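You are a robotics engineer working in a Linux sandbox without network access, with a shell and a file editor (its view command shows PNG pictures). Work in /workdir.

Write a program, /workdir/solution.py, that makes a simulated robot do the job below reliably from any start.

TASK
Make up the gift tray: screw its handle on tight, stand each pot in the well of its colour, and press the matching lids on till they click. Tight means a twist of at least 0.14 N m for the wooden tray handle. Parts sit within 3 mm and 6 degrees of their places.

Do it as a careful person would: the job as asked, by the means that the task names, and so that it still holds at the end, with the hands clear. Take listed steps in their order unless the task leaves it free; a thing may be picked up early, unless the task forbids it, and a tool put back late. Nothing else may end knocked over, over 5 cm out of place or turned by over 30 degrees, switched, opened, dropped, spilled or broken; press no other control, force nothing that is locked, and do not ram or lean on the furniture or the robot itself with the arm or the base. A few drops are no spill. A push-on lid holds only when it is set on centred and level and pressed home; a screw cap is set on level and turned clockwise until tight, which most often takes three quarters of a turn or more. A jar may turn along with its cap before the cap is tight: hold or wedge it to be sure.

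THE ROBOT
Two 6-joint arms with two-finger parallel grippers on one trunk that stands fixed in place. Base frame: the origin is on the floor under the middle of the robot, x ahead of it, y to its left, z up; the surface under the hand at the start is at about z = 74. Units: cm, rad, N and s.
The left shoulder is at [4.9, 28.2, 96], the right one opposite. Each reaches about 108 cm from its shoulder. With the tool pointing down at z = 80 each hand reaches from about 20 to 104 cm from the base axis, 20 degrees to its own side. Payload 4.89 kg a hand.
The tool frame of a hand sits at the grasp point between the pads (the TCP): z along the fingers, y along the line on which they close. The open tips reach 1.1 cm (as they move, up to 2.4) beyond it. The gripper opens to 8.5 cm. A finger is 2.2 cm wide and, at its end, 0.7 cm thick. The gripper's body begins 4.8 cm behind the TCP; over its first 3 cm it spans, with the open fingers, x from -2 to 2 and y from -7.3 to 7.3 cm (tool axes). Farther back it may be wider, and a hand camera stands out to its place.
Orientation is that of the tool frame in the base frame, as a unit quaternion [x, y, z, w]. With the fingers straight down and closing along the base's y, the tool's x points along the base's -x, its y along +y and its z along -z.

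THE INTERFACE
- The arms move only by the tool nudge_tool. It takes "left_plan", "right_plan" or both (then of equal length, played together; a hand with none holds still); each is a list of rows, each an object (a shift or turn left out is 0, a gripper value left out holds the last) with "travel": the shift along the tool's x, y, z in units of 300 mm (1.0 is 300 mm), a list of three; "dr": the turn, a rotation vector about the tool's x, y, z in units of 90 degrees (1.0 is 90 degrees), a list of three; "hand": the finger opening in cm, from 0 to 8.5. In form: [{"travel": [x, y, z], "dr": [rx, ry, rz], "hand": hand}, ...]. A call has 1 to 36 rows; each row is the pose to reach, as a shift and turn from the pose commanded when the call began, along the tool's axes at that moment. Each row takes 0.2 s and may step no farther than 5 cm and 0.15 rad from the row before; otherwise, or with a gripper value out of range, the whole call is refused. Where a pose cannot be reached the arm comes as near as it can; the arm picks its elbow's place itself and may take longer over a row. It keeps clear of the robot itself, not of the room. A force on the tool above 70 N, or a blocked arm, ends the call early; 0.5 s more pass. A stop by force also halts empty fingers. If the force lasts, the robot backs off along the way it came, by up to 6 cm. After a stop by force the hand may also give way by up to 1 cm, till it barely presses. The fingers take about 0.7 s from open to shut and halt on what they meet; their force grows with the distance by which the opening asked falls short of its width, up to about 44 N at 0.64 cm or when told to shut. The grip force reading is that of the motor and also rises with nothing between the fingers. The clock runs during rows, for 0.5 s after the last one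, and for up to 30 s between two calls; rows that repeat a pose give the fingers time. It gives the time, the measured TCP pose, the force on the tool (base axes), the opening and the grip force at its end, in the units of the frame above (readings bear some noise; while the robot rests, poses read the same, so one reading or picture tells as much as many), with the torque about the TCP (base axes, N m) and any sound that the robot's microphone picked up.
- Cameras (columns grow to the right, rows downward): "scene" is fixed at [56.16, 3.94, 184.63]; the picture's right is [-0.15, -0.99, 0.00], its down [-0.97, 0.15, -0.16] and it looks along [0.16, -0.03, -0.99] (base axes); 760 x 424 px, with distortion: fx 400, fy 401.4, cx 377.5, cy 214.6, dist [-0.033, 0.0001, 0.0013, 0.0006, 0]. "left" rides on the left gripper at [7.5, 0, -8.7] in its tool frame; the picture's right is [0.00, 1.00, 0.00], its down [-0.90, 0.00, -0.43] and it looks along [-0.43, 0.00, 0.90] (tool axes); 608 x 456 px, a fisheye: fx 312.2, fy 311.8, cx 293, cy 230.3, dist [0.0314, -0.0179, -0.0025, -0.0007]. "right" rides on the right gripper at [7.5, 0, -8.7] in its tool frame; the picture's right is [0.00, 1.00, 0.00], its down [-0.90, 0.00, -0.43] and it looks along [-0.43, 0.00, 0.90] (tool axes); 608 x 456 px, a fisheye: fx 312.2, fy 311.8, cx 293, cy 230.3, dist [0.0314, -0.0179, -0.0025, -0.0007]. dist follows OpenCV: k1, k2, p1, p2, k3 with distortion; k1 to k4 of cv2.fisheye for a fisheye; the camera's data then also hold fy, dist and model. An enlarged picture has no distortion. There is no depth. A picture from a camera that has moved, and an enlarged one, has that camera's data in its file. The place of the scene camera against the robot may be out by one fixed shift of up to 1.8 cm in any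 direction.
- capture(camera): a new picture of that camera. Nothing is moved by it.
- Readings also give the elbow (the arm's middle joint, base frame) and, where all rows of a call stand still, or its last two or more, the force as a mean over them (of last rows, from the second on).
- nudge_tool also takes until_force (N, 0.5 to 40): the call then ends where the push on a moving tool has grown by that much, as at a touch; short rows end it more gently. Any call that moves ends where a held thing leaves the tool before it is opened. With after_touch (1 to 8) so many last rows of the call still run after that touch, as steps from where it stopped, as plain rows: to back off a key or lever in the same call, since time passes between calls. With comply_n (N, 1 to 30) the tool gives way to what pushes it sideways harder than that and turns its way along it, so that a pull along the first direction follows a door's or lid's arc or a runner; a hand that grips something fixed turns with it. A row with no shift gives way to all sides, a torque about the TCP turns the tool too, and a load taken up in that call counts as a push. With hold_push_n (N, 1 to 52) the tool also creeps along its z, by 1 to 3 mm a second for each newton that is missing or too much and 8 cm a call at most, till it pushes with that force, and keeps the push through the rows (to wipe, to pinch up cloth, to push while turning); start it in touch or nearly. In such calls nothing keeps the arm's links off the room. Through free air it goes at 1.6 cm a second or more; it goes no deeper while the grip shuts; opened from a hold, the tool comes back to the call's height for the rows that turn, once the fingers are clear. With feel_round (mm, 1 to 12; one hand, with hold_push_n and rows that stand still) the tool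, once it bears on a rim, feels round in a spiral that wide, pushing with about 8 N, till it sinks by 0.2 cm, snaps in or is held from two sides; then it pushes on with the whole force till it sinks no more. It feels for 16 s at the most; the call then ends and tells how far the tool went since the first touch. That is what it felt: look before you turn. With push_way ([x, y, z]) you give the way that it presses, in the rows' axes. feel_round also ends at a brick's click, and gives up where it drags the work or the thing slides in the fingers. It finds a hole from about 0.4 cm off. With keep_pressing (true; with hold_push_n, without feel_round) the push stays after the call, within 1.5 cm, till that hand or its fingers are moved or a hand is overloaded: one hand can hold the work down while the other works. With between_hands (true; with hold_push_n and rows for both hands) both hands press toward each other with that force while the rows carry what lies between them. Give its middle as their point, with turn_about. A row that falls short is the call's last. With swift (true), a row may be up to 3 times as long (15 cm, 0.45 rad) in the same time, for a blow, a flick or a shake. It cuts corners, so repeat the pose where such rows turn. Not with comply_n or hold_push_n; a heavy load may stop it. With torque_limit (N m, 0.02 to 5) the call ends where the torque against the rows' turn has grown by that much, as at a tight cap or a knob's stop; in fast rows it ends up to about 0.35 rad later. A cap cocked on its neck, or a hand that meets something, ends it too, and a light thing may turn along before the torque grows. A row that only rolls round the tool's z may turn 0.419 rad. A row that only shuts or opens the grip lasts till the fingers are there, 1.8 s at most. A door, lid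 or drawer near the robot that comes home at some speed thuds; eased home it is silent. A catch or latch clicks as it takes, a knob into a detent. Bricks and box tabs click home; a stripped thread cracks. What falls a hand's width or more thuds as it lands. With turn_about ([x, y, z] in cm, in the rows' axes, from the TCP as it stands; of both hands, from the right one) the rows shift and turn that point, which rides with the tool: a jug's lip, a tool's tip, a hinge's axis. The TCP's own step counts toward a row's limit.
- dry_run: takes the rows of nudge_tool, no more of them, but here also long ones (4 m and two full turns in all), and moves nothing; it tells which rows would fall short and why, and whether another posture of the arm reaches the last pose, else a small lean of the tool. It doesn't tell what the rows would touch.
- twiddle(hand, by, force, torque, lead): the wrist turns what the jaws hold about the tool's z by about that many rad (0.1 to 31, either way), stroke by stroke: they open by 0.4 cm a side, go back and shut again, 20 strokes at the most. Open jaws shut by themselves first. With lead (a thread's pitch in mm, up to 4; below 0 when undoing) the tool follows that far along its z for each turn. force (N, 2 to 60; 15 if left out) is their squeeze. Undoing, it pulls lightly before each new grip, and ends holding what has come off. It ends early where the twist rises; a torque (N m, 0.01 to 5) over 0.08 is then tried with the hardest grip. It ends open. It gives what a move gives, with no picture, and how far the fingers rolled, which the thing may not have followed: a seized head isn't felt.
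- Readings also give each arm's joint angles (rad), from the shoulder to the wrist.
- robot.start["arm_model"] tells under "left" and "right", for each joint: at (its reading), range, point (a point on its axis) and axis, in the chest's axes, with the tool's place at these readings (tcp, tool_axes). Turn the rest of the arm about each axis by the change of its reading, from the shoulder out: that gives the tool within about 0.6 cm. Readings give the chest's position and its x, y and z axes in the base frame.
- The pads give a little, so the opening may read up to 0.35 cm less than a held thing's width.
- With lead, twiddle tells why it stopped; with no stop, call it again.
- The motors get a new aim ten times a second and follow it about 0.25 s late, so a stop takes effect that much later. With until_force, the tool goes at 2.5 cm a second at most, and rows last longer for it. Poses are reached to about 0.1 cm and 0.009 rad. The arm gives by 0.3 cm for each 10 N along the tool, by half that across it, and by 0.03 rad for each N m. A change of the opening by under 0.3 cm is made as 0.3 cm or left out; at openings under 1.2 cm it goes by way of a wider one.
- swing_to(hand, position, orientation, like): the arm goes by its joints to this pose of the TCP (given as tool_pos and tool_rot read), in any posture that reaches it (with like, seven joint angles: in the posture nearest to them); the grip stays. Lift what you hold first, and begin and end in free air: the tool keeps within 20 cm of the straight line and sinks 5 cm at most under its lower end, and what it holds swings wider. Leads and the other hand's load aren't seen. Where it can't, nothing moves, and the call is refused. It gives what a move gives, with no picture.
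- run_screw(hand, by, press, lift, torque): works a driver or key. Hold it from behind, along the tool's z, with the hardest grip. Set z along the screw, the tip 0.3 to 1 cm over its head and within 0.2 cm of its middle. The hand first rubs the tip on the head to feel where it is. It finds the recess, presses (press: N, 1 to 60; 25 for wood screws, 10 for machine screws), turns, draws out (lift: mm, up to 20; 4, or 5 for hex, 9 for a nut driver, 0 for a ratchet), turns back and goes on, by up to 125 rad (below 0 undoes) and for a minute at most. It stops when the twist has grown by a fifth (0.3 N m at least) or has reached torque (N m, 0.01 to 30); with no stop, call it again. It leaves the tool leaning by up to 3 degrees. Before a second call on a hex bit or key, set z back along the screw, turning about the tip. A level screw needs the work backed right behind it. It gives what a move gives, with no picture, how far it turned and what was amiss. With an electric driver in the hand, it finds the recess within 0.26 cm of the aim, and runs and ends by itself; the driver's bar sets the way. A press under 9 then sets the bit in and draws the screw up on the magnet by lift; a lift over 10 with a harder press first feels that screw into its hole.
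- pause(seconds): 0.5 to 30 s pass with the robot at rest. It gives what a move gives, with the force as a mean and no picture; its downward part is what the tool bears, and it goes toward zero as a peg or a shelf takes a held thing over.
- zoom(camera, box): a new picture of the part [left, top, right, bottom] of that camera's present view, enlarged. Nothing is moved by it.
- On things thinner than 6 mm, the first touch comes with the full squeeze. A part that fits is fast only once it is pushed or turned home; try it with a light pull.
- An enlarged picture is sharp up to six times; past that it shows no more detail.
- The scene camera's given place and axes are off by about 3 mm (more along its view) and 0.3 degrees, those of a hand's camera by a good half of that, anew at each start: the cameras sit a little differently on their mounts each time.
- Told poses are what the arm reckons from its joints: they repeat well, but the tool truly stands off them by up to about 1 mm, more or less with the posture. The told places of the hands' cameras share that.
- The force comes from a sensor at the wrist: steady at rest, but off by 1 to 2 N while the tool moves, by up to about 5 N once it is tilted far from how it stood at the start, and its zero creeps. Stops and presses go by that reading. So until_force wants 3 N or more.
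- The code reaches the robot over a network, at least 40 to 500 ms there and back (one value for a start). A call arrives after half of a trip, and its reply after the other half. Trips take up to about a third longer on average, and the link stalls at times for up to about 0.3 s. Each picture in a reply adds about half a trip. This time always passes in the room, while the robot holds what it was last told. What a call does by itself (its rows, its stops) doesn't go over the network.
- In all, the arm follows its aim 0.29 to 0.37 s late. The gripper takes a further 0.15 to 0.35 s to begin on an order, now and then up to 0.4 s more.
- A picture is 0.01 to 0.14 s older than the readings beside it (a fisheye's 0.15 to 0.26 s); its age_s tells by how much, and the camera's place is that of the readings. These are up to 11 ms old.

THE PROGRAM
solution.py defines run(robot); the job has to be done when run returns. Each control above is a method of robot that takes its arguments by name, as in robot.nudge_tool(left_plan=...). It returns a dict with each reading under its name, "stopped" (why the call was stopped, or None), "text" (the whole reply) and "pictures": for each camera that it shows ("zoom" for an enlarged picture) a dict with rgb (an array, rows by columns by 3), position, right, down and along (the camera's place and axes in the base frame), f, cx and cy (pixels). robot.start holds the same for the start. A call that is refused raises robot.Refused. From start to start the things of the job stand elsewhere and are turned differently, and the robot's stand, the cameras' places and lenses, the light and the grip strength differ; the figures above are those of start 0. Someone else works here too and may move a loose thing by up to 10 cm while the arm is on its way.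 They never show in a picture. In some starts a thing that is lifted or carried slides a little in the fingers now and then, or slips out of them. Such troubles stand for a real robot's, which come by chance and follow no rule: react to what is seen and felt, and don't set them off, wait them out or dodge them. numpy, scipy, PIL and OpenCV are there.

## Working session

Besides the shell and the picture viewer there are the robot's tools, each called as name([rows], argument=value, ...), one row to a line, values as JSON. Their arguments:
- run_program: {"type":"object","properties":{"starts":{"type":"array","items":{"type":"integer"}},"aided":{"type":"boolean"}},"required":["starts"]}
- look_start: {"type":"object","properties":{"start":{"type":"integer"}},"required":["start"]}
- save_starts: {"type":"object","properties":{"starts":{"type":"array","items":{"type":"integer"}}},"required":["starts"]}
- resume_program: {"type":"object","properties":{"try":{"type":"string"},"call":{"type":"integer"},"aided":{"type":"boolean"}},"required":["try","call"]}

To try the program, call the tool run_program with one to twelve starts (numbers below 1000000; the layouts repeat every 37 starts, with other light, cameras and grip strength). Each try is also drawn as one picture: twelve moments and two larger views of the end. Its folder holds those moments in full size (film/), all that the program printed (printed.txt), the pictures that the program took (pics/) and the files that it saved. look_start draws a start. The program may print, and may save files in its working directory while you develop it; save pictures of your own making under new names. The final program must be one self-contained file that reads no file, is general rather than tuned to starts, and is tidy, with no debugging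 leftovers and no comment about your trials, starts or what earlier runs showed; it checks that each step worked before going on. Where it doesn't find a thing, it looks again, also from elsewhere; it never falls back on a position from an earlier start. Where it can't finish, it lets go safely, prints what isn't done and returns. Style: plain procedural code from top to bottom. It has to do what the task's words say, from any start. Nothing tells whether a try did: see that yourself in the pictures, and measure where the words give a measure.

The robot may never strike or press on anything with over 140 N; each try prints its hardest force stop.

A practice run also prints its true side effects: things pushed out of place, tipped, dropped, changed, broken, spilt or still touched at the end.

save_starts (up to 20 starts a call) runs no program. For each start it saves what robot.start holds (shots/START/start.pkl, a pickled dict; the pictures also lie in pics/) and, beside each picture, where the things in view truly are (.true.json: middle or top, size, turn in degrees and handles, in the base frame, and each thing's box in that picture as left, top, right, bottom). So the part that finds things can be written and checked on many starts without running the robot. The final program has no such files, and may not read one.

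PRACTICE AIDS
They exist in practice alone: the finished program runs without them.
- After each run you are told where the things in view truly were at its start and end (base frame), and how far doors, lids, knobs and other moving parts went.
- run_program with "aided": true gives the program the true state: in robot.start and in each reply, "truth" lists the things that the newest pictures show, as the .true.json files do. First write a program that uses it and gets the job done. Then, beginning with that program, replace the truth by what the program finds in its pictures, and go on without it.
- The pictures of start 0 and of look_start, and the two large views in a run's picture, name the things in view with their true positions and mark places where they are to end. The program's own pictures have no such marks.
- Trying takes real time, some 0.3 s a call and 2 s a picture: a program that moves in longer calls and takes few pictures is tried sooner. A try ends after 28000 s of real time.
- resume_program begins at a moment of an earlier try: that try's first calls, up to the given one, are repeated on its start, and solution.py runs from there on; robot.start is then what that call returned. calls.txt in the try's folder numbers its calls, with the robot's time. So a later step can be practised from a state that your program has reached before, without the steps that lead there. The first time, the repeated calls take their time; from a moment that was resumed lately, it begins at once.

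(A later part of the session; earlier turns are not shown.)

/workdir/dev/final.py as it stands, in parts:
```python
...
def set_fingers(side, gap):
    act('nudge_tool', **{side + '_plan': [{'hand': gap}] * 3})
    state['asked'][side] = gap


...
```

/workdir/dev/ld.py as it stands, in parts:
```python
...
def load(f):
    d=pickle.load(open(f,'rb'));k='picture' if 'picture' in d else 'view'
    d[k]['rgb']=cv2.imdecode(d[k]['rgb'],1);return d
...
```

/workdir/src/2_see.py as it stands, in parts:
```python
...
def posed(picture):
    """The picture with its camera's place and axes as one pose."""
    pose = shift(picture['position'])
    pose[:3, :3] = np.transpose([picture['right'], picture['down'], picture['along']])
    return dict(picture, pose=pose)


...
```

View /workdir/runs/034_start27/film.png

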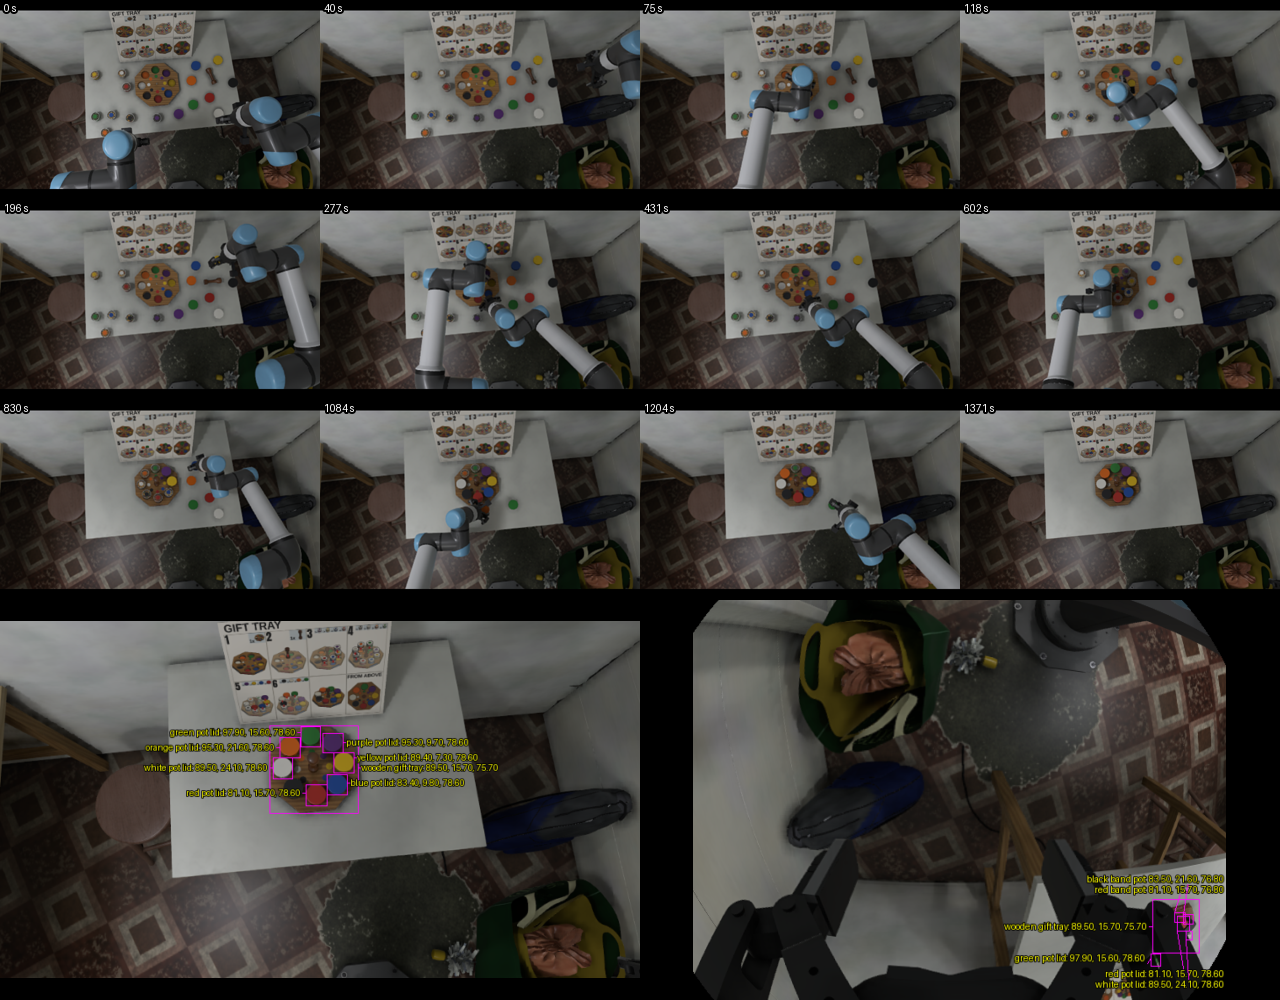

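```bash
cd /workdir && cat > dev/ends.py <<'E'
import sys,glob,cv2,numpy as np
run=sys.argv[1]; tiles=[]
for d in sorted(glob.glob('runs/%s_start*'%run)):
    f=sorted(glob.glob(d+'/film/*.png'))[-1]; im=cv2.imread(f)
    hsv=cv2.cvtColor(im,cv2.COLOR_BGR2HSV)
    first=cv2.imread(sorted(glob.glob(d+'/film/*.png'))[0])
    h,w=im.shape[:2]
    c=im[int(h*.12):int(h*.78),int(w*.24):int(w*.78)]
    c=cv2.resize(c,None,fx=640/c.shape[1],fy=640/c.shape[1],interpolation=cv2.INTER_CUBIC)
    c=np.clip(255*(c/255.)**0.7,0,255).astype(np.uint8)
    cv2.putText(c,d[-7:],(5,20),0,0.7,(0,255,255),2); tiles.append(c)
H=min(t.shape[0] for t in tiles); tiles=[t[:H] for t in tiles]
for k in range(0,len(tiles),6):
    T=tiles[k:k+6]
    while len(T)%3: T.append(0*T[0])
    cv2.imwrite('ends_%s_%d.jpg'%(run,k//6),np.vstack([np.hstack(T[i:i+3]) for i in range(0,len(T),3)]),[1,92])
print(im.shape)
E
python dev/ends.py 034; ls runs/034_start27/pics | tail -12
```

```text
(400, 640, 3)
586_zoom.json
586_zoom.png
589_zoom.json
589_zoom.png
595_zoom.json
595_zoom.png
598_zoom.json
598_zoom.png
605_zoom.json
605_zoom.png
611_zoom.json
611_zoom.png
```

View /workdir/ends_034_0.jpg

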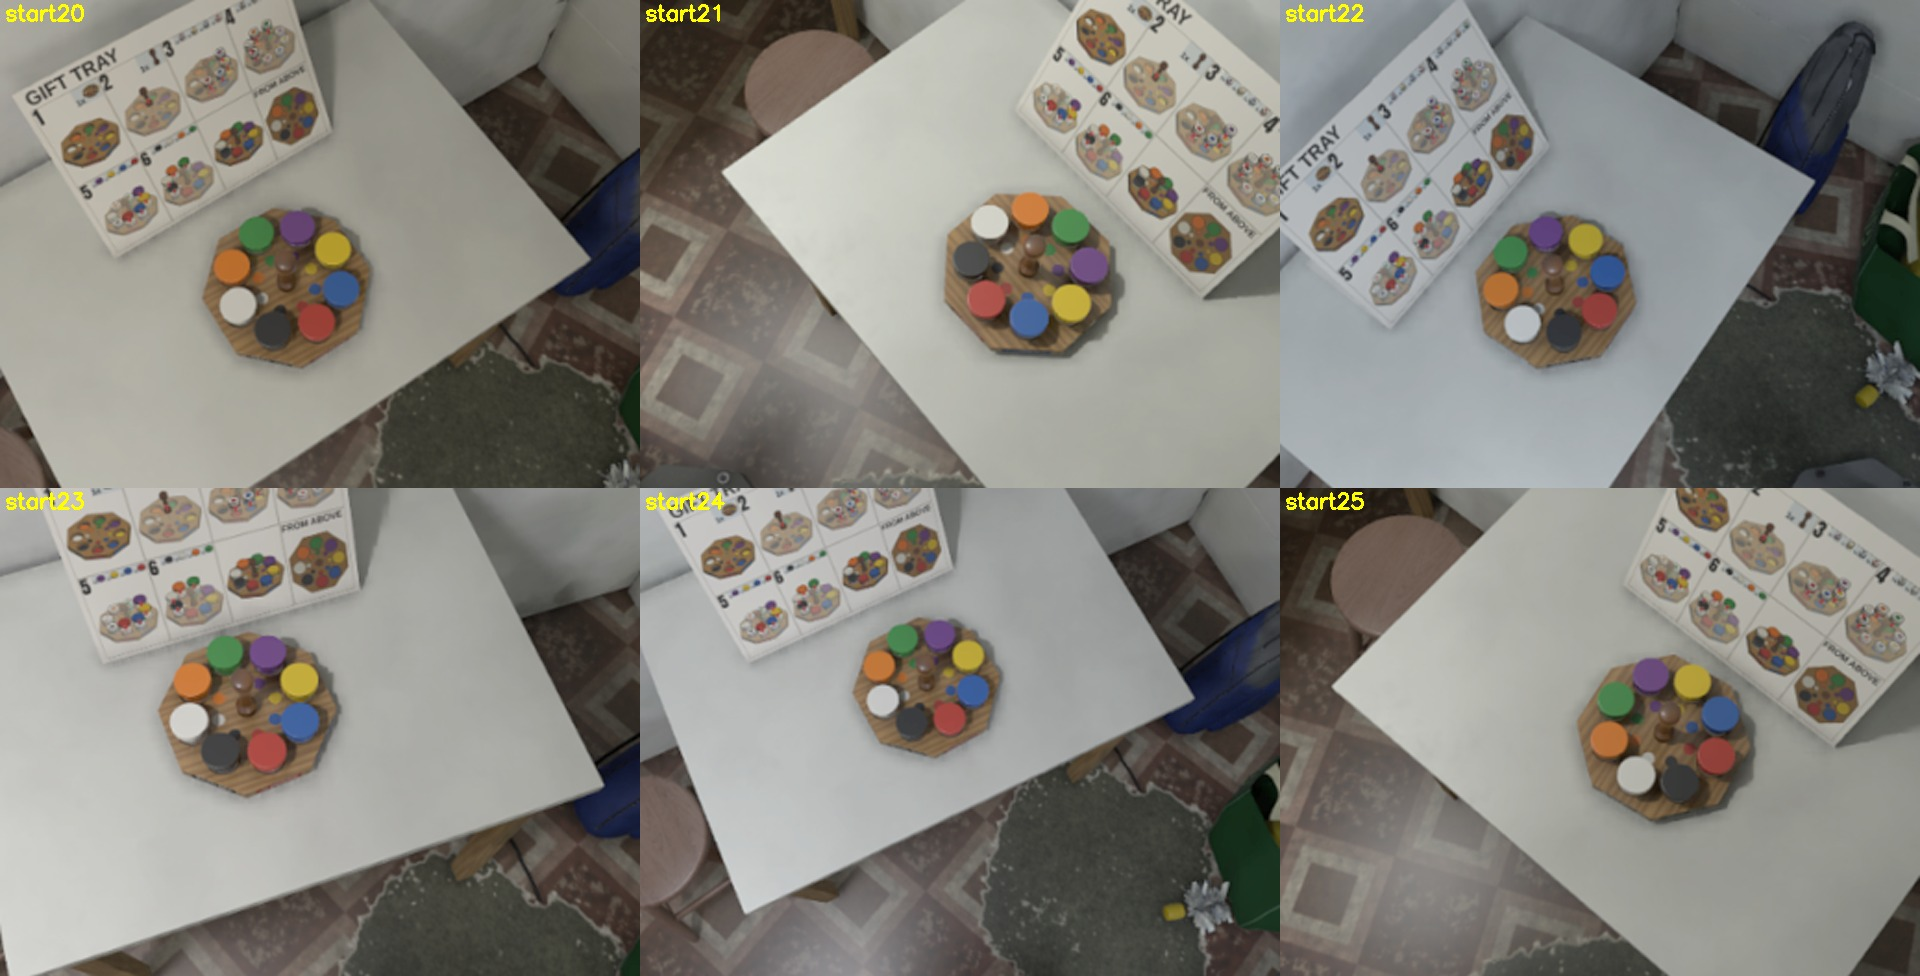

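View /workdir/ends_034_1.jpg

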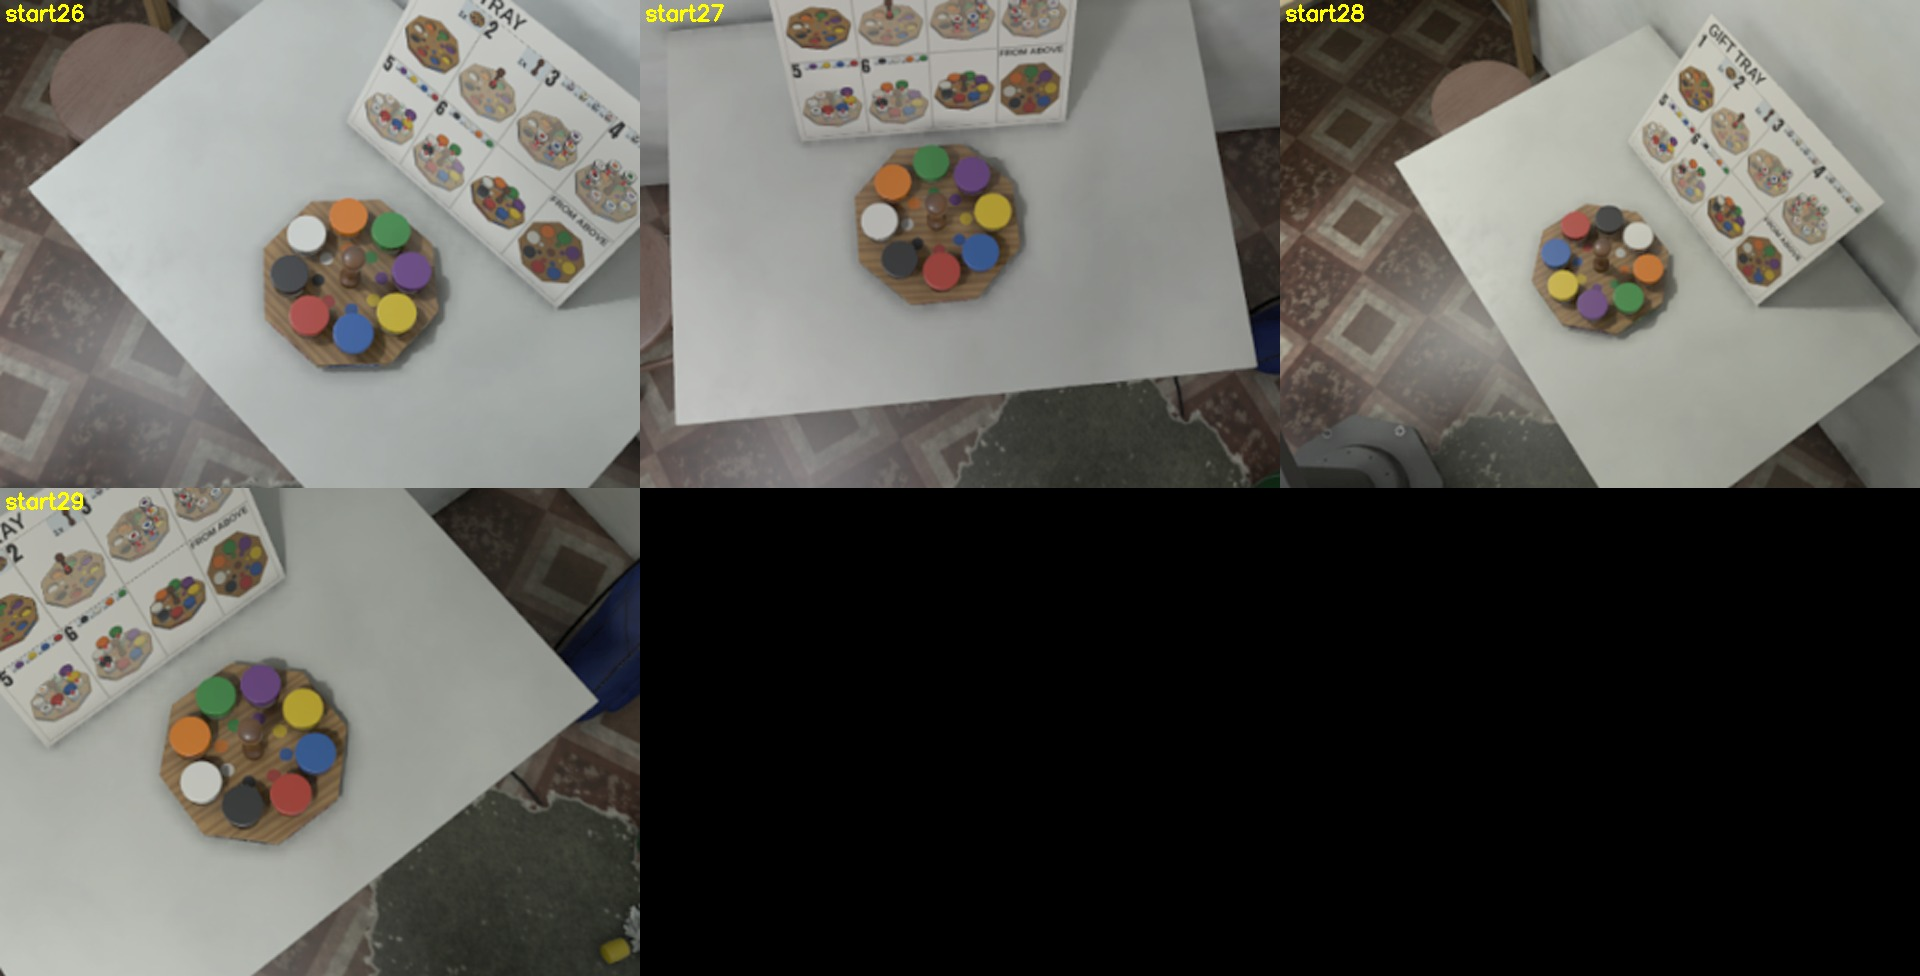

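```bash
cd /workdir && cp solution.py old/solution_034.py; cat dev/build.sh; echo ----; cat dev/debug.py; echo ----; cat dev/sp.py; echo ----; cat dev/st.py; echo ----; cat dev/sv.py; echo ---; cat dev/exp12.py
```

```text
#!/bin/sh
cd /workdir; cat src/[0-9]*.py > dev/final.py
if [ "$1" = final ]; then cp dev/final.py solution.py; else cat dev/final.py dev/debug.py > solution.py; fi
python3 -m py_compile solution.py && wc -l dev/final.py
----


# ======== development logging (not part of the final program)
import pickle as _pk, time as _tm, sys as _sys, traceback as _tb
_log = open('log.txt', 'w'); _n = [0, 0]; _t0 = _tm.time()
def _say(*a):
    print(*a, file=_log); _log.flush()
def _fmt(p):
    return '%s z%s' % (np.round(place(p), 2).tolist(), np.round(p[:3, 2], 3).tolist())
_act = act
def act(control, **k):
    r = _act(control, **k); _n[0] += 1
    side = k.get('hand') or k.get('camera') or ('left' if 'left_plan' in k else 'right')
    if control in ('zoom', 'capture'):
        pic = list(r['pictures'].values())[0]; pic['n'] = _n[0]
        if 'truth' in r: pic['truth'] = r['truth']
        return r
    who = [f.name for f in _tb.extract_stack()[-6:-1] if f.name != 'nudge']
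    _say('  #%d' % _n[0], r['time_s'], '/'.join(who[-3:]), side, r[side + '_tool_pos'], 'F', r[side + '_contact_force'], 'gap', r[side + '_finger_gap'], r[side + '_gripper_force'],
         r.get('heard', ''), r.get('fingers rolled', ''), (r['stopped'] or '')[:110], *['SHORT ' + str(v)[:140] for k, v in r.items() if 'out of reach' in k])
    return r
_match = match
def match(picture, shape, pose, *a, **k):
    t = _tm.time(); out, score = _match(picture, shape, pose, *a, **k)
    who = _sys._getframe(1).f_code.co_name
    if 'n' in picture and shape is not DOT:
        _say('  match #%d' % picture['n'], who, 'score %.2f' % score, _fmt(out), 'moved', np.round(place(out) - place(pose), 2).tolist(), '%.1fs' % (_tm.time() - t))
        im = np.ascontiguousarray((255 * (picture['rgb'][:, :, ::-1] / 255.) ** .7).astype(np.uint8))
        pts = contour(picture, shape, out)[0]
        if len(pts):
            for u in project(picture, placed(out, pts)):
                cv2.circle(im, tuple(np.round(np.clip(u, -999, 9999) * 8).astype(int).tolist()), 10, (0, 255, 255), -1, cv2.LINE_AA, 3)
        _n[1] += 1
        cv2.imwrite('m%04d_%03d_%s.jpg' % (picture['n'], _n[1], who), im)
        _pk.dump(dict(picture=dict(picture, rgb=cv2.imencode('.png', picture['rgb'])[1]), pose=pose, out=out, score=score, things=dict(things), loads=dict(loads), seated=set(seated),
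                      tools={s: tool(s) for s in SIDES}), open('m%04d_%03d_%s.pk' % (picture['n'], _n[1], who), 'wb'))
    return out, score
_overlook, _survey = overlook, survey
def overlook():
    state['_pics'] = _overlook(); return state['_pics']
def _draw_view(pictures, name, sure=()):
    view = top_view([corrected(p) for p in pictures], 75.2)
    im = (255 * (np.clip(view['rgb'][:, :, ::-1], 0, 255) / 255.) ** .7).astype(np.uint8).copy()
    for n, p in {**state['hints'], **things}.items():
        sh = {'tray': TRAY, 'table': TABLE, 'card': CARD}.get(n) if isinstance(n, str) else LOOKS[n[0]]
        pts = contour(view, sh, p)[0][::3]
        if len(pts):
            for u in project(view, placed(p, pts)): cv2.circle(im, tuple(np.round(u * 8).astype(int).tolist()), 6, (0, 255, 255), -1, cv2.LINE_AA, 3)
        if not isinstance(n, str) and n not in seated: cv2.putText(im, n[1] + '?' * (n not in sure), tuple((project(view, place(p)) + [-15, 38]).astype(int).tolist()), 0, .6, (255, 0, 255), 2)
    cv2.imwrite(name, im)
def survey():
    sure = set(); before = dict(things); n = _n[0]
    try:
        _survey(); sure = set(things)
    finally:
        pics = state.pop('_pics', None)
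        if pics:
            _draw_view(pics, 'view%04d.jpg' % n, sure)
            _pk.dump(dict(pics=[dict(p, rgb=cv2.imencode('.png', p['rgb'])[1]) for p in pics], before=before, things=dict(things), seated=set(seated),
                          state={k: v for k, v in state.items() if k in ('wells', 'tints', 'offset', 'error')}), open('view%04d.pk' % n, 'wb'))
            _say('VIEW #%d' % n, 'missing', [p for p in PARTS if p not in sure | seated])
def _wrap(name):
    f = globals()[name]
    def g(*a, **k):
        _say(name.upper(), *[x for x in a if isinstance(x, (str, tuple))], 'real %.0f' % (_tm.time() - _t0))
        try:
            return f(*a, **k)
        except Exception as e:
            if not hasattr(e, 'said'):
                e.said = 1; _say('TROUBLE #%d in' % _n[0], name, repr(e))
            raise
    globals()[name] = g
for _name in ('survey', 'calibrate', 'fit_part', 'pick_up', 'set_down', 'check_seat', 'screw_tight', 'press_home', 'clear_hands', 'lay_down', 'find_closely'):
    _wrap(_name)
_fit_part = fit_part
def fit_part(part):
    st = {k: v for k, v in state.items() if k != 'robot' and not isinstance(k, tuple)}
    st['reading'] = {k: v for k, v in st['reading'].items() if k != 'pictures'}
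    st['lens'] = {k: dict(v, rgb=np.broadcast_to(np.uint8(0), v['rgb'].shape).copy()[..., :1]) for k, v in st['lens'].items()}
    import gzip; _pk.dump((st, things, seated, done), gzip.open('snap%04d_%s_%s.gz' % (_n[0], *part), 'wb'))
    _fit_part(part)
def _restore(robot, path):
    import gzip, glob
    path = glob.glob(path)[0]
    st, th, se, do = _pk.load(gzip.open(path)); state.setdefault('hints', {}); state.update(st, robot=robot); things.update(th); seated.update(se); done.update(do)
    _n[0] = int(path.split('snap')[-1][:4])
def _tilt(g): return None if g is None else 'tilt %.0f%s' % (np.degrees(np.arccos(np.clip(-g[2, 2], -1, 1))) * np.sign(g[2, 0]), ' ends' * bool(abs(g[2, 1]) > .5))
_way_to_seat, _plan_relay = way_to_seat, plan_relay
def way_to_seat(part, source):
    r = _way_to_seat(part, source)
    if _sys._getframe(1).f_code.co_name == 'bring': _say('  plan', part, 'cost %.1f' % r[0], r[1], _tilt(r[2]))
    return r
def plan_relay(part):
    r = _plan_relay(part)
    _say('  relay', part, 'cost %.1f' % r[0], r[1], _tilt(r[2]), None if r[3] is None else _fmt(r[3]))
    return r
_fit_anyhow = fit_anyhow
def fit_anyhow(pictures, tint, kind, point):
    t = _tm.time(); pose, score = _fit_anyhow(pictures, tint, kind, point)
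    mid = middle_of(kind, pose); ims = []
    true = [(x['name'], x['centre'], x['tilt']) for x in pictures[0].get('truth', []) if np.linalg.norm(np.array(x['centre']) - mid) < 2.5]
    _say('FOUND #%d' % _n[0], kind, 'score %.2f' % score, np.round(mid, 2).tolist(), 'slant %.0f' % np.degrees(slant(pose)), true, '%.0fs' % (_tm.time() - t))
    for p in pictures:
        im = np.ascontiguousarray((255 * (p['rgb'][:, :, ::-1] / 255.) ** .7).astype(np.uint8))
        front, above = facing(p, kind, mid, pose[:3, 2]); strokes, marks = SKETCH[kind]
        for u in project(p, placed(front, strokes[marks * above >= 0, 0])):
            cv2.circle(im, tuple(np.round(np.clip(u, -999, 9999) * 8).astype(int).tolist()), 12, (0, 255, 255), -1, cv2.LINE_AA, 3)
        ims.append(cv2.resize(im, (int(500 * im.shape[1] / im.shape[0]), 500), interpolation=cv2.INTER_AREA))
    cv2.imwrite('f%04d_%s.jpg' % (_n[0], kind), np.hstack(ims))
    _pk.dump(dict(pics=[dict(p, rgb=cv2.imencode('.png', p['rgb'])[1]) for p in pictures], tint=tint, kind=kind, point=point, pose=pose, score=score, things=dict(things), seated=set(seated),
                  part=state.get('sought'), state={k: state[k] for k in ('wells', 'tints')}), open('f%04d_%s.pk' % (_n[0], kind), 'wb'))
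    return pose, score
_find_closely = find_closely
def find_closely(part):
    state['sought'] = part; _find_closely(part)
_run = run
def run(robot):
    _run(robot)
    _say('END real %.0f' % (_tm.time() - _t0), state['reading']['time_s'], state['offset'], {k: (np.round(place(v), 3), np.round(rotation_vector(v), 4)) for k, v in state['error'].items()})
----
import sys,pickle,glob,re,numpy as np,cv2,time
sys.path.insert(0,'/workdir/dev'); import final as F
from final import *
from multiprocessing import Pool
_m=F.match; last=[0]
def m(*a,**k):
    r=_m(*a,**k); last[0]=r[1]; return r
F.match=m
def one(f):
    d=pickle.load(open(f,'rb')); p=dict(d['picture'],rgb=cv2.imdecode(d['picture']['rgb'],1))
    things.clear(); things.update(d['things']); loads.clear(); loads.update(d['loads'])
    side=min(SIDES,key=lambda s:np.linalg.norm(place(d['tools'][s])-place(p['pose']))); F.tool=lambda s:d['tools'][s]
    part=[k for k in PARTS if k in things and np.allclose(things[k],d['pose'])][0]
    F.finger_gap=lambda s:5.36 if loads else OPENING[part[0]]
    near=np.linalg.norm(place(d['tools'][side])-middle_of(part[0],d['pose']))
    t=time.time()
    try: see_part(side,p,part,0.9 if loads else 1.8 if near>4.5 else .6)
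    except RuntimeError: pass
    true=[x['centre'] for x in p.get('truth',[]) if x['name'].startswith(part[1]) and x['name'].endswith(part[0])]
    return dict(f=f,part=part,mode='target' if loads else 'hover' if near>4.5 else 'close',sl=slant(d['pose']),old=d['score'],new=last[0],d=(place(things[part])-place(d['out']))[:2]@d['tools'][side][:2,:2],t=time.time()-t)
out=Pool(2).map(one,sorted(sum([glob.glob('/workdir/runs/'+a+'*/m*see_part.pk') for a in sys.argv[1:]],[])))
for kind in PROFILE:
  for mode in ('hover','close','target'):
    r=[x for x in out if x['part'][0]==kind and x['mode']==mode and x['old']>.24]
    if r: D=np.array([x['d'] for x in r]); print(kind,mode,len(r),'old',np.percentile([x['old'] for x in r],[0,5,50]).round(2),'new',np.percentile([x['new'] for x in r],[0,5,50]).round(2),'d',D.mean(0).round(3),D.std(0).round(3),abs(D).max(0).round(2),'t %.1f'%max(x['t'] for x in r))
for x in out:
    if x['old']<=.24 or x['new']<.36: print(x['f'][14:],x['part'],x['mode'],'sl %.1f %.2f>%.2f'%(x['sl'],x['old'],x['new']))
----
import sys,pickle,glob; sys.path.insert(0,'dev')
import numpy as np, final as S, cv2
from multiprocessing import Pool
def setup(f):
    d=pickle.load(open(f,'rb')); p=dict(d['picture'],rgb=cv2.imdecode(d['picture']['rgb'],1))
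    side=min(d['tools'],key=lambda s:np.linalg.norm(d['tools'][s][:3,3]-p['pose'][:3,3]))
    S.things.clear(); S.things.update(d['things']); S.loads.clear(); S.loads.update(d['loads']); S.seated.clear(); S.seated.update(d['seated'])
    S.tool=lambda s:d['tools'][s]
    gap={'pot':4.43,'lid':5.36,'handle':3.1}[d['loads'][side][0][0]] if side in d['loads'] else 5.4
    S.finger_gap=lambda s:gap
    return d,p,side
def one(f):
    d,p,side=setup(f)
    h=S.hidden_by(side,p,S.seated)
    pose,score=S.match(p,S.TRAY_NEAR,d['pose'],S.level(.9),[(S.Z,.08)],hidden=h)
    rng=np.random.default_rng(hash(f)%1000); a=rng.uniform(0,6.3); r=rng.uniform(1.8,9)
    wrong=S.match(p,S.TRAY_NEAR,S.shift([r*np.cos(a),r*np.sin(a),0])@d['pose']@S.turn(S.Z,rng.uniform(-.3,.3)),S.level(.9),[(S.Z,.08)],hidden=h)[1]
    pts=S.contour(p,S.TRAY_NEAR,pose)[0]; n=(S.sample(1-h,S.project(p,S.placed(pose,pts))[None])[0]>0).sum()
    tgt=S.WELL_PLACES[np.argmin(np.linalg.norm(S.placed(pose,S.WELL_PLACES)-d['tools'][side][:3,3],axis=1))]
    if '48/m0214' in f:
        im=p['rgb'][:,:,::-1].copy(); im[h>0,2]=160; cv2.imwrite('/tmp/mask.png',im)
    return score,d['score'],np.linalg.norm(S.placed(pose,tgt)-S.placed(d['out'],tgt)),wrong,n,f
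if __name__=='__main__':
    r=Pool(4).map(one,sorted(glob.glob('runs/02[58]*/m*see_tray.pk')))
    a=np.array([x[:5] for x in r]); print(len(a)); print(np.round(np.percentile(a,[0,5,50,95,100],0),3))
    for x in sorted(r)[:5]: print(np.round(x[:5],2),x[5])
----
import sys,pickle,glob,time; sys.path.insert(0,'dev')
import numpy as np, final as S, cv2
from multiprocessing import Pool
def one(f):
    d=pickle.load(open(f,'rb')); pics=[dict(p,rgb=cv2.imdecode(p['rgb'],1)) for p in d['pics']]
    S.state.update(d['state'],hints={}); S.seated.clear(); S.seated.update(d['seated']); S.things.clear()
    S.things.update({k:v for k,v in d['things'].items() if k in d['seated'] or isinstance(k,str)})
    if f.endswith(('0002.pk','0003.pk')): pics=[S.corrected(p) for p in pics]
    t=time.time()
    for kind in ('pot','lid','handle')*2: S.find_parts(pics,kind)
    moved=[k for k in S.PARTS if k in S.things and k in d['things'] and S.apart(S.things[k],d['things'][k])>.3]
    return f[5:],'%.0fs'%(time.time()-t),moved,{k:np.round(S.middle_of(k[0],v)[:2]).tolist() for k,v in S.state['hints'].items() if k not in S.things}
for r in Pool(2).map(one,sorted(glob.glob('runs/030*/view*.pk'))):
    if r[2] or r[3]: print(*r)
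---

# ======== practice only: go on from a snapshot
_ts = take_stock; _first = [True]
def take_stock(doubtful):
    if _first.pop() if _first else False:
        reading = state['reading']; _restore(state['robot'], SNAP); state['reading'] = reading; _n[0] = CALL
        doubtful = doubtful | DOUBT
    _ts(doubtful)
_fit = fit_part
class _Stop(Exception): pass
def fit_part(part):
    if part == STOP: raise _Stop
    if part not in done: _fit(part)
_run2 = run
def run(robot):
    robot.start.setdefault('pictures', {})
    for s in SIDES:
        if s not in robot.start['pictures']: robot.start['pictures'][s] = robot.capture(camera=s)['pictures'][s]
    try: _run2(robot)
    except _Stop: pass
```

```bash
cd /workdir && ls runs/034_start26/pics | grep png | tr '\n' ' '; echo; awk '{print $1,$2,$4}' runs/034_start26/calls.txt | sed -n 110,330p | tr '\n' ';' | sed 's/nudge_tool/n/g'; cat runs/034_start26/pics/003_zoom.json 2>/dev/null | head -30
```

```text
000_left.png 000_right.png 000_scene.png 007_zoom.png 008_zoom.png 010_zoom.png 011_zoom.png 014_zoom.png 015_zoom.png 022_zoom.png 023_zoom.png 026_zoom.png 027_zoom.png 030_zoom.png 031_zoom.png 040_zoom.png 043_zoom.png 046_zoom.png 050_zoom.png 053_zoom.png 060_zoom.png 062_zoom.png 065_zoom.png 070_zoom.png 073_zoom.png 077_zoom.png 080_zoom.png 083_zoom.png 089_zoom.png 093_zoom.png 110_zoom.png 114_zoom.png 117_zoom.png 122_zoom.png 125_zoom.png 131_zoom.png 135_zoom.png 138_zoom.png 147_zoom.png 170_zoom.png 173_zoom.png 180_zoom.png 184_zoom.png 187_zoom.png 191_zoom.png 197_zoom.png 202_zoom.png 206_zoom.png 209_zoom.png 214_zoom.png 219_zoom.png 226_zoom.png 229_zoom.png 238_zoom.png 239_zoom.png 242_zoom.png 243_zoom.png 246_zoom.png 247_zoom.png 253_zoom.png 254_zoom.png 256_zoom.png 257_zoom.png 260_zoom.png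 261_zoom.png 268_zoom.png 270_zoom.png 273_zoom.png 279_zoom.png 282_zoom.png 290_zoom.png 291_zoom.png 293_zoom.png 294_zoom.png 296_zoom.png 297_zoom.png 303_zoom.png 304_zoom.png 306_zoom.png 307_zoom.png 309_zoom.png 310_zoom.png 316_zoom.png 319_zoom.png 323_zoom.png 327_zoom.png 330_zoom.png 339_zoom.png 340_zoom.png 342_zoom.png 343_zoom.png 345_zoom.png 346_zoom.png 352_zoom.png 353_zoom.png 355_zoom.png 356_zoom.png 358_zoom.png 359_zoom.png 366_zoom.png 368_zoom.png 371_zoom.png 378_zoom.png 381_zoom.png 385_zoom.png 390_zoom.png 395_zoom.png 399_zoom.png 403_zoom.png 408_zoom.png 414_zoom.png 417_zoom.png 422_zoom.png 427_zoom.png 431_zoom.png 434_zoom.png 439_zoom.png 443_zoom.png 451_zoom.png 454_zoom.png 465_zoom.png 467_zoom.png 470_zoom.png 477_zoom.png 480_zoom.png 485_zoom.png 490_zoom.png 493_zoom.png 496_zoom.png 501_zoom.png 508_zoom.png 520_zoom.png 523_zoom.png 528_zoom.png 535_zoom.png 546_zoom.png 549_zoom.png 553_zoom.png 558_zoom.png 570_zoom.png 573_zoom.png 579_zoom.png 584_zoom.png 594_zoom.png 597_zoom.png 602_zoom.png 608_zoom.png 620_zoom.png 623_zoom.png 635_zoom.png 636_zoom.png 638_zoom.png 639_zoom.png 641_zoom.png 642_zoom.png 648_zoom.png 649_zoom.png 653_zoom.png 654_zoom.png 656_zoom.png 657_zoom.png 662_zoom.png 665_zoom.png 668_zoom.png 675_zoom.png 678_zoom.png 682_zoom.png 689_zoom.png 702_zoom.png 705_zoom.png 713_zoom.png 718_zoom.png 732_zoom.png 735_zoom.png 740_zoom.png 745_zoom.png 
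110 277.7 zoom;111 280.3 n;112 282.6 n;113 283.6 n;114 287.4 n;115 289.4 n;116 291.2 n;117 296.3 n;118 296.5 zoom;119 297.8 n;120 300.6 n;121 344.9 twiddle;122 398.8 twiddle;123 424.6 twiddle;124 438.2 twiddle;125 439.9 n;126 441.1 n;127 446.9 n;128 448.1 n;129 449.4 n;130 450.7 n;131 456.2 n;132 457.2 n;133 462.5 n;134 464.5 n;135 466.3 n;136 466.5 zoom;137 467.7 n;138 470.7 n;139 470.9 zoom;140 473.8 n;141 475.6 n;142 480.8 n;143 483.5 n;144 484.5 n;145 484.7 zoom;146 488.9 n;147 490.8 n;148 491.8 n;149 492.0 zoom;150 495.7 n;151 497.1 n;152 497.3 zoom;153 498.6 n;154 501.8 n;155 502.0 zoom;156 504.0 n;157 505.7 n;158 511.0 n;159 516.2 n;160 517.5 n;161 517.7 zoom;162 519.6 n;163 522.9 n;164 524.8 n;165 526.0 n;166 526.2 zoom;167 529.7 n;168 531.1 n;169 531.3 zoom;170 532.5 n;171 535.5 n;172 535.7 zoom;173 537.9 n;174 539.5 n;175 544.1 n;176 545.2 n;177 545.3 zoom;178 547.2 n;179 550.6 n;180 552.5 n;181 553.5 n;182 553.7 zoom;183 561.2 n;184 562.2 n;185 567.6 n;186 569.5 n;187 571.7 n;188 571.9 zoom;189 573.1 n;190 576.7 n;191 576.9 zoom;192 578.3 n;193 583.5 n;194 585.4 n;195 586.4 n;196 588.5 n;197 593.3 n;198 594.4 n;199 594.5 zoom;200 594.8 zoom;201 597.1 n;202 598.2 n;203 598.4 zoom;204 598.6 zoom;205 601.0 n;206 602.0 n;207 602.2 zoom;208 602.5 zoom;209 607.8 n;210 609.1 n;211 610.9 n;212 616.0 n;213 617.0 n;214 617.2 zoom;215 617.5 zoom;216 619.6 n;217 619.8 zoom;218 620.0 zoom;219 622.4 n;220 623.5 n;221 623.6 zoom;222 623.9 zoom;223 629.3 n;224 630.5 n;225 640.3 n;226 645.5 n;227 647.4 n;228 647.5 zoom;229 651.4 n;230 651.6 zoom;231 657.0 n;232 658.6 n;233 658.8 zoom;234 676.4 n;235 679.2 n;236 680.3 n;237 682.3 n;238 682.5 zoom;239 683.7 n;240 687.0 n;241 687.1 zoom;242 688.7 n;243 694.0 n;244 695.8 n;245 696.9 n;246 698.7 n;247 703.6 n;248 704.6 n;249 704.8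 zoom;250 705.0 zoom;251 707.4 n;252 707.6 zoom;253 707.8 zoom;254 710.2 n;255 710.4 zoom;256 710.6 zoom;257 716.0 n;258 717.2 n;259 718.7 n;260 723.8 n;261 724.0 zoom;262 724.2 zoom;263 726.6 n;264 726.8 zoom;265 727.0 zoom;266 729.2 n;267 729.3 zoom;268 729.6 zoom;269 735.0 n;270 736.0 n;271 746.0 n;272 751.3 n;273 753.2 n;274 753.3 zoom;275 757.3 n;276 757.4 zoom;277 762.8 n;278 764.4 n;279 765.4 n;280 765.5 zoom;281 786.7 n;282 787.7 n;283 789.6 n;284 789.7 zoom;285 791.0 n;286 794.2 n;287 794.4 zoom;288 795.8 n;289 801.1 n;290 802.9 n;291 803.9 n;292 806.0 n;293 811.0 n;294 812.1 n;295 812.3 zoom;296 812.5 zoom;297 814.9 n;298 815.0 zoom;299 815.3 zoom;300 817.8 n;301 817.9 zoom;302 818.2 zoom;303 823.5 n;304 824.8 n;305 826.2 n;306 831.3 n;307 832.3 n;308 832.5 zoom;309 832.8 zoom;310 835.1 n;311 835.3 zoom;312 835.5 zoom;313 837.9 n;314 838.1 zoom;315 838.4 zoom;316 843.7 n;317 845.0 n;318 855.0 n;319 860.5 n;320 862.3 n;321 862.5 zoom;322 866.5 n;323 866.7 zoom;324 872.1 n;325 873.6 n;326 873.8 zoom;327 893.6 n;328 895.5 n;329 899.7 n;330 900.8 n;
```

```bash
cd /workdir && P=runs/034_start26/pics; python dev/mont.py /tmp/m26.jpg 5 380 $P/{214,219,226,229,273,279,282,323,327,330,371,378,381,385,390}_zoom.png; cat dev/mont.py
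```

```text
import sys,pickle,cv2,numpy as np
def load(f):
    if f.endswith('.pkl'): return pickle.load(open(f,'rb'))[0]['rgb'][:,:,::-1]
    return cv2.imread(f)
out,cols,size=sys.argv[1],int(sys.argv[2]),int(sys.argv[3])
ims=[]
for f in sys.argv[4:]:
    im=load(f);s=size/max(im.shape[:2]);im=cv2.resize(im,None,fx=s,fy=s,interpolation=cv2.INTER_AREA)
    im=np.ascontiguousarray(im);cv2.putText(im,f.split('/')[-1][:-4],(4,16),0,.5,(0,255,255),1);ims.append(im)
h=max(i.shape[0] for i in ims);w=max(i.shape[1] for i in ims)
ims=[cv2.copyMakeBorder(i,0,h-i.shape[0],0,w-i.shape[1],0) for i in ims]
while len(ims)%cols: ims.append(ims[0]*0)
cv2.imwrite(out,np.vstack([np.hstack(ims[j:j+cols]) for j in range(0,len(ims),cols)]))
```

View /tmp/m26.jpg

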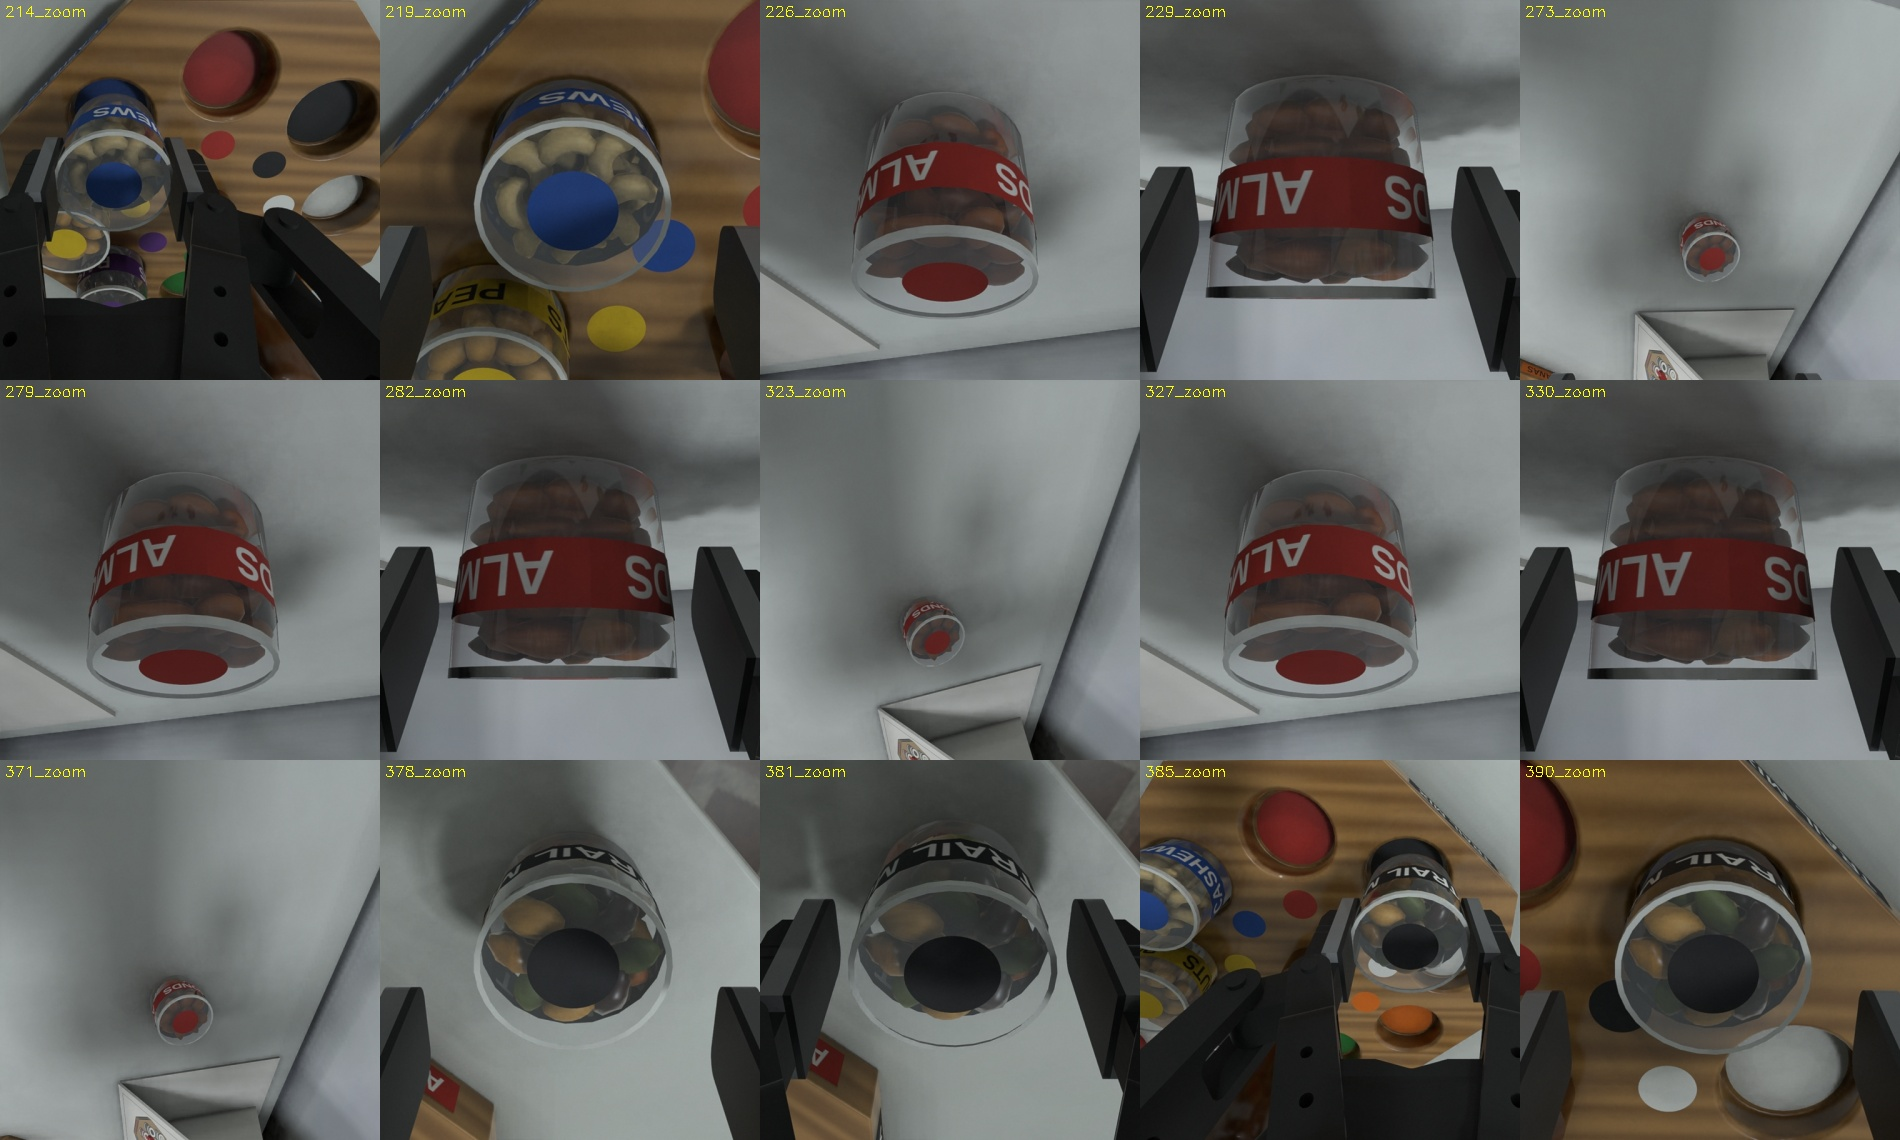

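```bash
cd /workdir && cat runs/034_start27/pics/007_zoom.json; ls runs/034_start27/pics | grep png | tr '\n' ' '; cat > dev/lay.py <<'E'
import sys,json,glob,re,cv2,numpy as np
sys.path.insert(0,'/workdir/dev'); import final as F
def pic(f,side='left'):
    d=json.load(open(f[:-4]+'.json')); d=dict(d,rgb=cv2.imread(f)[:,:,::-1].copy(),side=side)
    return F.posed(d)
E
python - <<'E'
import sys; sys.path.insert(0,'/workdir/dev')
from lay import *
fs=sorted(glob.glob('/workdir/runs/034_start27/pics/*_zoom.png'))
for f in fs[-50:]:
    p=pic(f); print(f[-12:],np.round(p['position'],1),round(p['f']))
E
```

```text
000_left.png 000_right.png 000_scene.png 008_zoom.png 009_zoom.png 011_zoom.png 012_zoom.png 016_zoom.png 017_zoom.png 025_zoom.png 026_zoom.png 029_zoom.png 031_zoom.png 034_zoom.png 035_zoom.png 042_zoom.png 045_zoom.png 047_zoom.png 051_zoom.png 054_zoom.png 061_zoom.png 064_zoom.png 067_zoom.png 071_zoom.png 074_zoom.png 078_zoom.png 082_zoom.png 085_zoom.png 089_zoom.png 092_zoom.png 105_zoom.png 107_zoom.png 111_zoom.png 115_zoom.png 118_zoom.png 124_zoom.png 129_zoom.png 132_zoom.png 141_zoom.png 163_zoom.png 167_zoom.png 172_zoom.png 177_zoom.png 182_zoom.png 185_zoom.png 191_zoom.png 197_zoom.png 201_zoom.png 204_zoom.png 210_zoom.png 215_zoom.png 218_zoom.png 221_zoom.png 227_zoom.png 231_zoom.png 235_zoom.png 238_zoom.png 242_zoom.png 247_zoom.png 250_zoom.png 253_zoom.png 258_zoom.png 264_zoom.png 268_zoom.png 271_zoom.png 276_zoom.png 280_zoom.png 285_zoom.png 288_zoom.png 294_zoom.png 299_zoom.png 304_zoom.png 307_zoom.png 313_zoom.png 319_zoom.png 335_zoom.png 338_zoom.png 346_zoom.png 353_zoom.png 365_zoom.png 368_zoom.png 375_zoom.png 382_zoom.png 397_zoom.png 400_zoom.png 406_zoom.png 412_zoom.png 425_zoom.png 428_zoom.png 434_zoom.png 441_zoom.png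 457_zoom.png 460_zoom.png 467_zoom.png 473_zoom.png 484_zoom.png 487_zoom.png 494_zoom.png 499_zoom.png 514_zoom.png 515_zoom.png 519_zoom.png 520_zoom.png 523_zoom.png 524_zoom.png 529_zoom.png 530_zoom.png 533_zoom.png 534_zoom.png 537_zoom.png 538_zoom.png 544_zoom.png 546_zoom.png 550_zoom.png 555_zoom.png 556_zoom.png 558_zoom.png 559_zoom.png 561_zoom.png 562_zoom.png 568_zoom.png 569_zoom.png 571_zoom.png 572_zoom.png 575_zoom.png 576_zoom.png 583_zoom.png 586_zoom.png 589_zoom.png 595_zoom.png 598_zoom.png 605_zoom.png 611_zoom.png 397_zoom.png [71.5 -8.4 91.3] 1094
400_zoom.png [71.3 -8.6 84. ] 829
406_zoom.png [77.7 20.9 92.4] 578
412_zoom.png [76.4 23.5 90.6] 945
425_zoom.png [ 77.4 -33.6  88.8] 1031
428_zoom.png [ 77.4 -33.7  81.8] 842
434_zoom.png [74.9 16.3 89.6] 661
441_zoom.png [74.3 16.6 88.2] 936
457_zoom.png [66.6 -9.8 92.2] 1121
460_zoom.png [66.7 -9.7 85. ] 827
467_zoom.png [85.9 22.  91.8] 594
473_zoom.png [83.  20.3 91.7] 948
484_zoom.png [90.7 -5.8 95. ] 1140
487_zoom.png [90.3 -5.6 87.9] 829
494_zoom.png [93.8 24.3 94.4] 623
499_zoom.png [96.2 20.3 94.5] 951
514_zoom.png [ 78.8  41.9 113. ] 395
515_zoom.png [ 78.8  41.9 113. ] 397
519_zoom.png [ 80.1  22.7 110.9] 395
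520_zoom.png [ 80.1  22.7 110.9] 397
523_zoom.png [ 80.6   4.4 112.6] 395
524_zoom.png [ 80.6   4.4 112.6] 397
529_zoom.png [ 80.1 -39.9 112. ] 395
530_zoom.png [ 80.1 -39.9 112. ] 397
533_zoom.png [ 81.1 -22.8 112.8] 395
534_zoom.png [ 81.1 -22.8 112.8] 397
537_zoom.png [ 80.8  -3.7 113.1] 395
538_zoom.png [ 80.8  -3.7 113.1] 397
544_zoom.png [ 72.6  -6.4 102.7] 480
546_zoom.png [ 78.9 -17.2  99. ] 477
550_zoom.png [62.5  1.4 99. ] 478
555_zoom.png [ 79.2  40.7 113.2] 395
556_zoom.png [ 79.2  40.7 113.2] 397
558_zoom.png [ 81.1  21.5 112.4] 395
559_zoom.png [ 81.1  21.5 112.4] 397
561_zoom.png [ 80.1   3.6 112.2] 395
562_zoom.png [ 80.1   3.7 112.2] 397
568_zoom.png [ 81.3 -41.5 112.7] 395
569_zoom.png [ 81.3 -41.5 112.7] 397
571_zoom.png [ 79.8 -22.5 111.8] 395
572_zoom.png [ 79.8 -22.5 111.8] 397
575_zoom.png [ 79.   -5.3 110.8] 395
576_zoom.png [ 79.   -5.4 110.8] 397
583_zoom.png [ 71.9  -5.2 102.7] 478
586_zoom.png [ 74.2 -17.5  99. ] 478
589_zoom.png [64.8  5.2 99.1] 477
595_zoom.png [76.8 -2.1 93.9] 1090
598_zoom.png [76.7 -2.1 87.9] 830
605_zoom.png [97.5 18.3 94.5] 628
611_zoom.png [98.  14.2 95. ] 971cat: runs/034_start27/pics/007_zoom.json: No such file or directory
```

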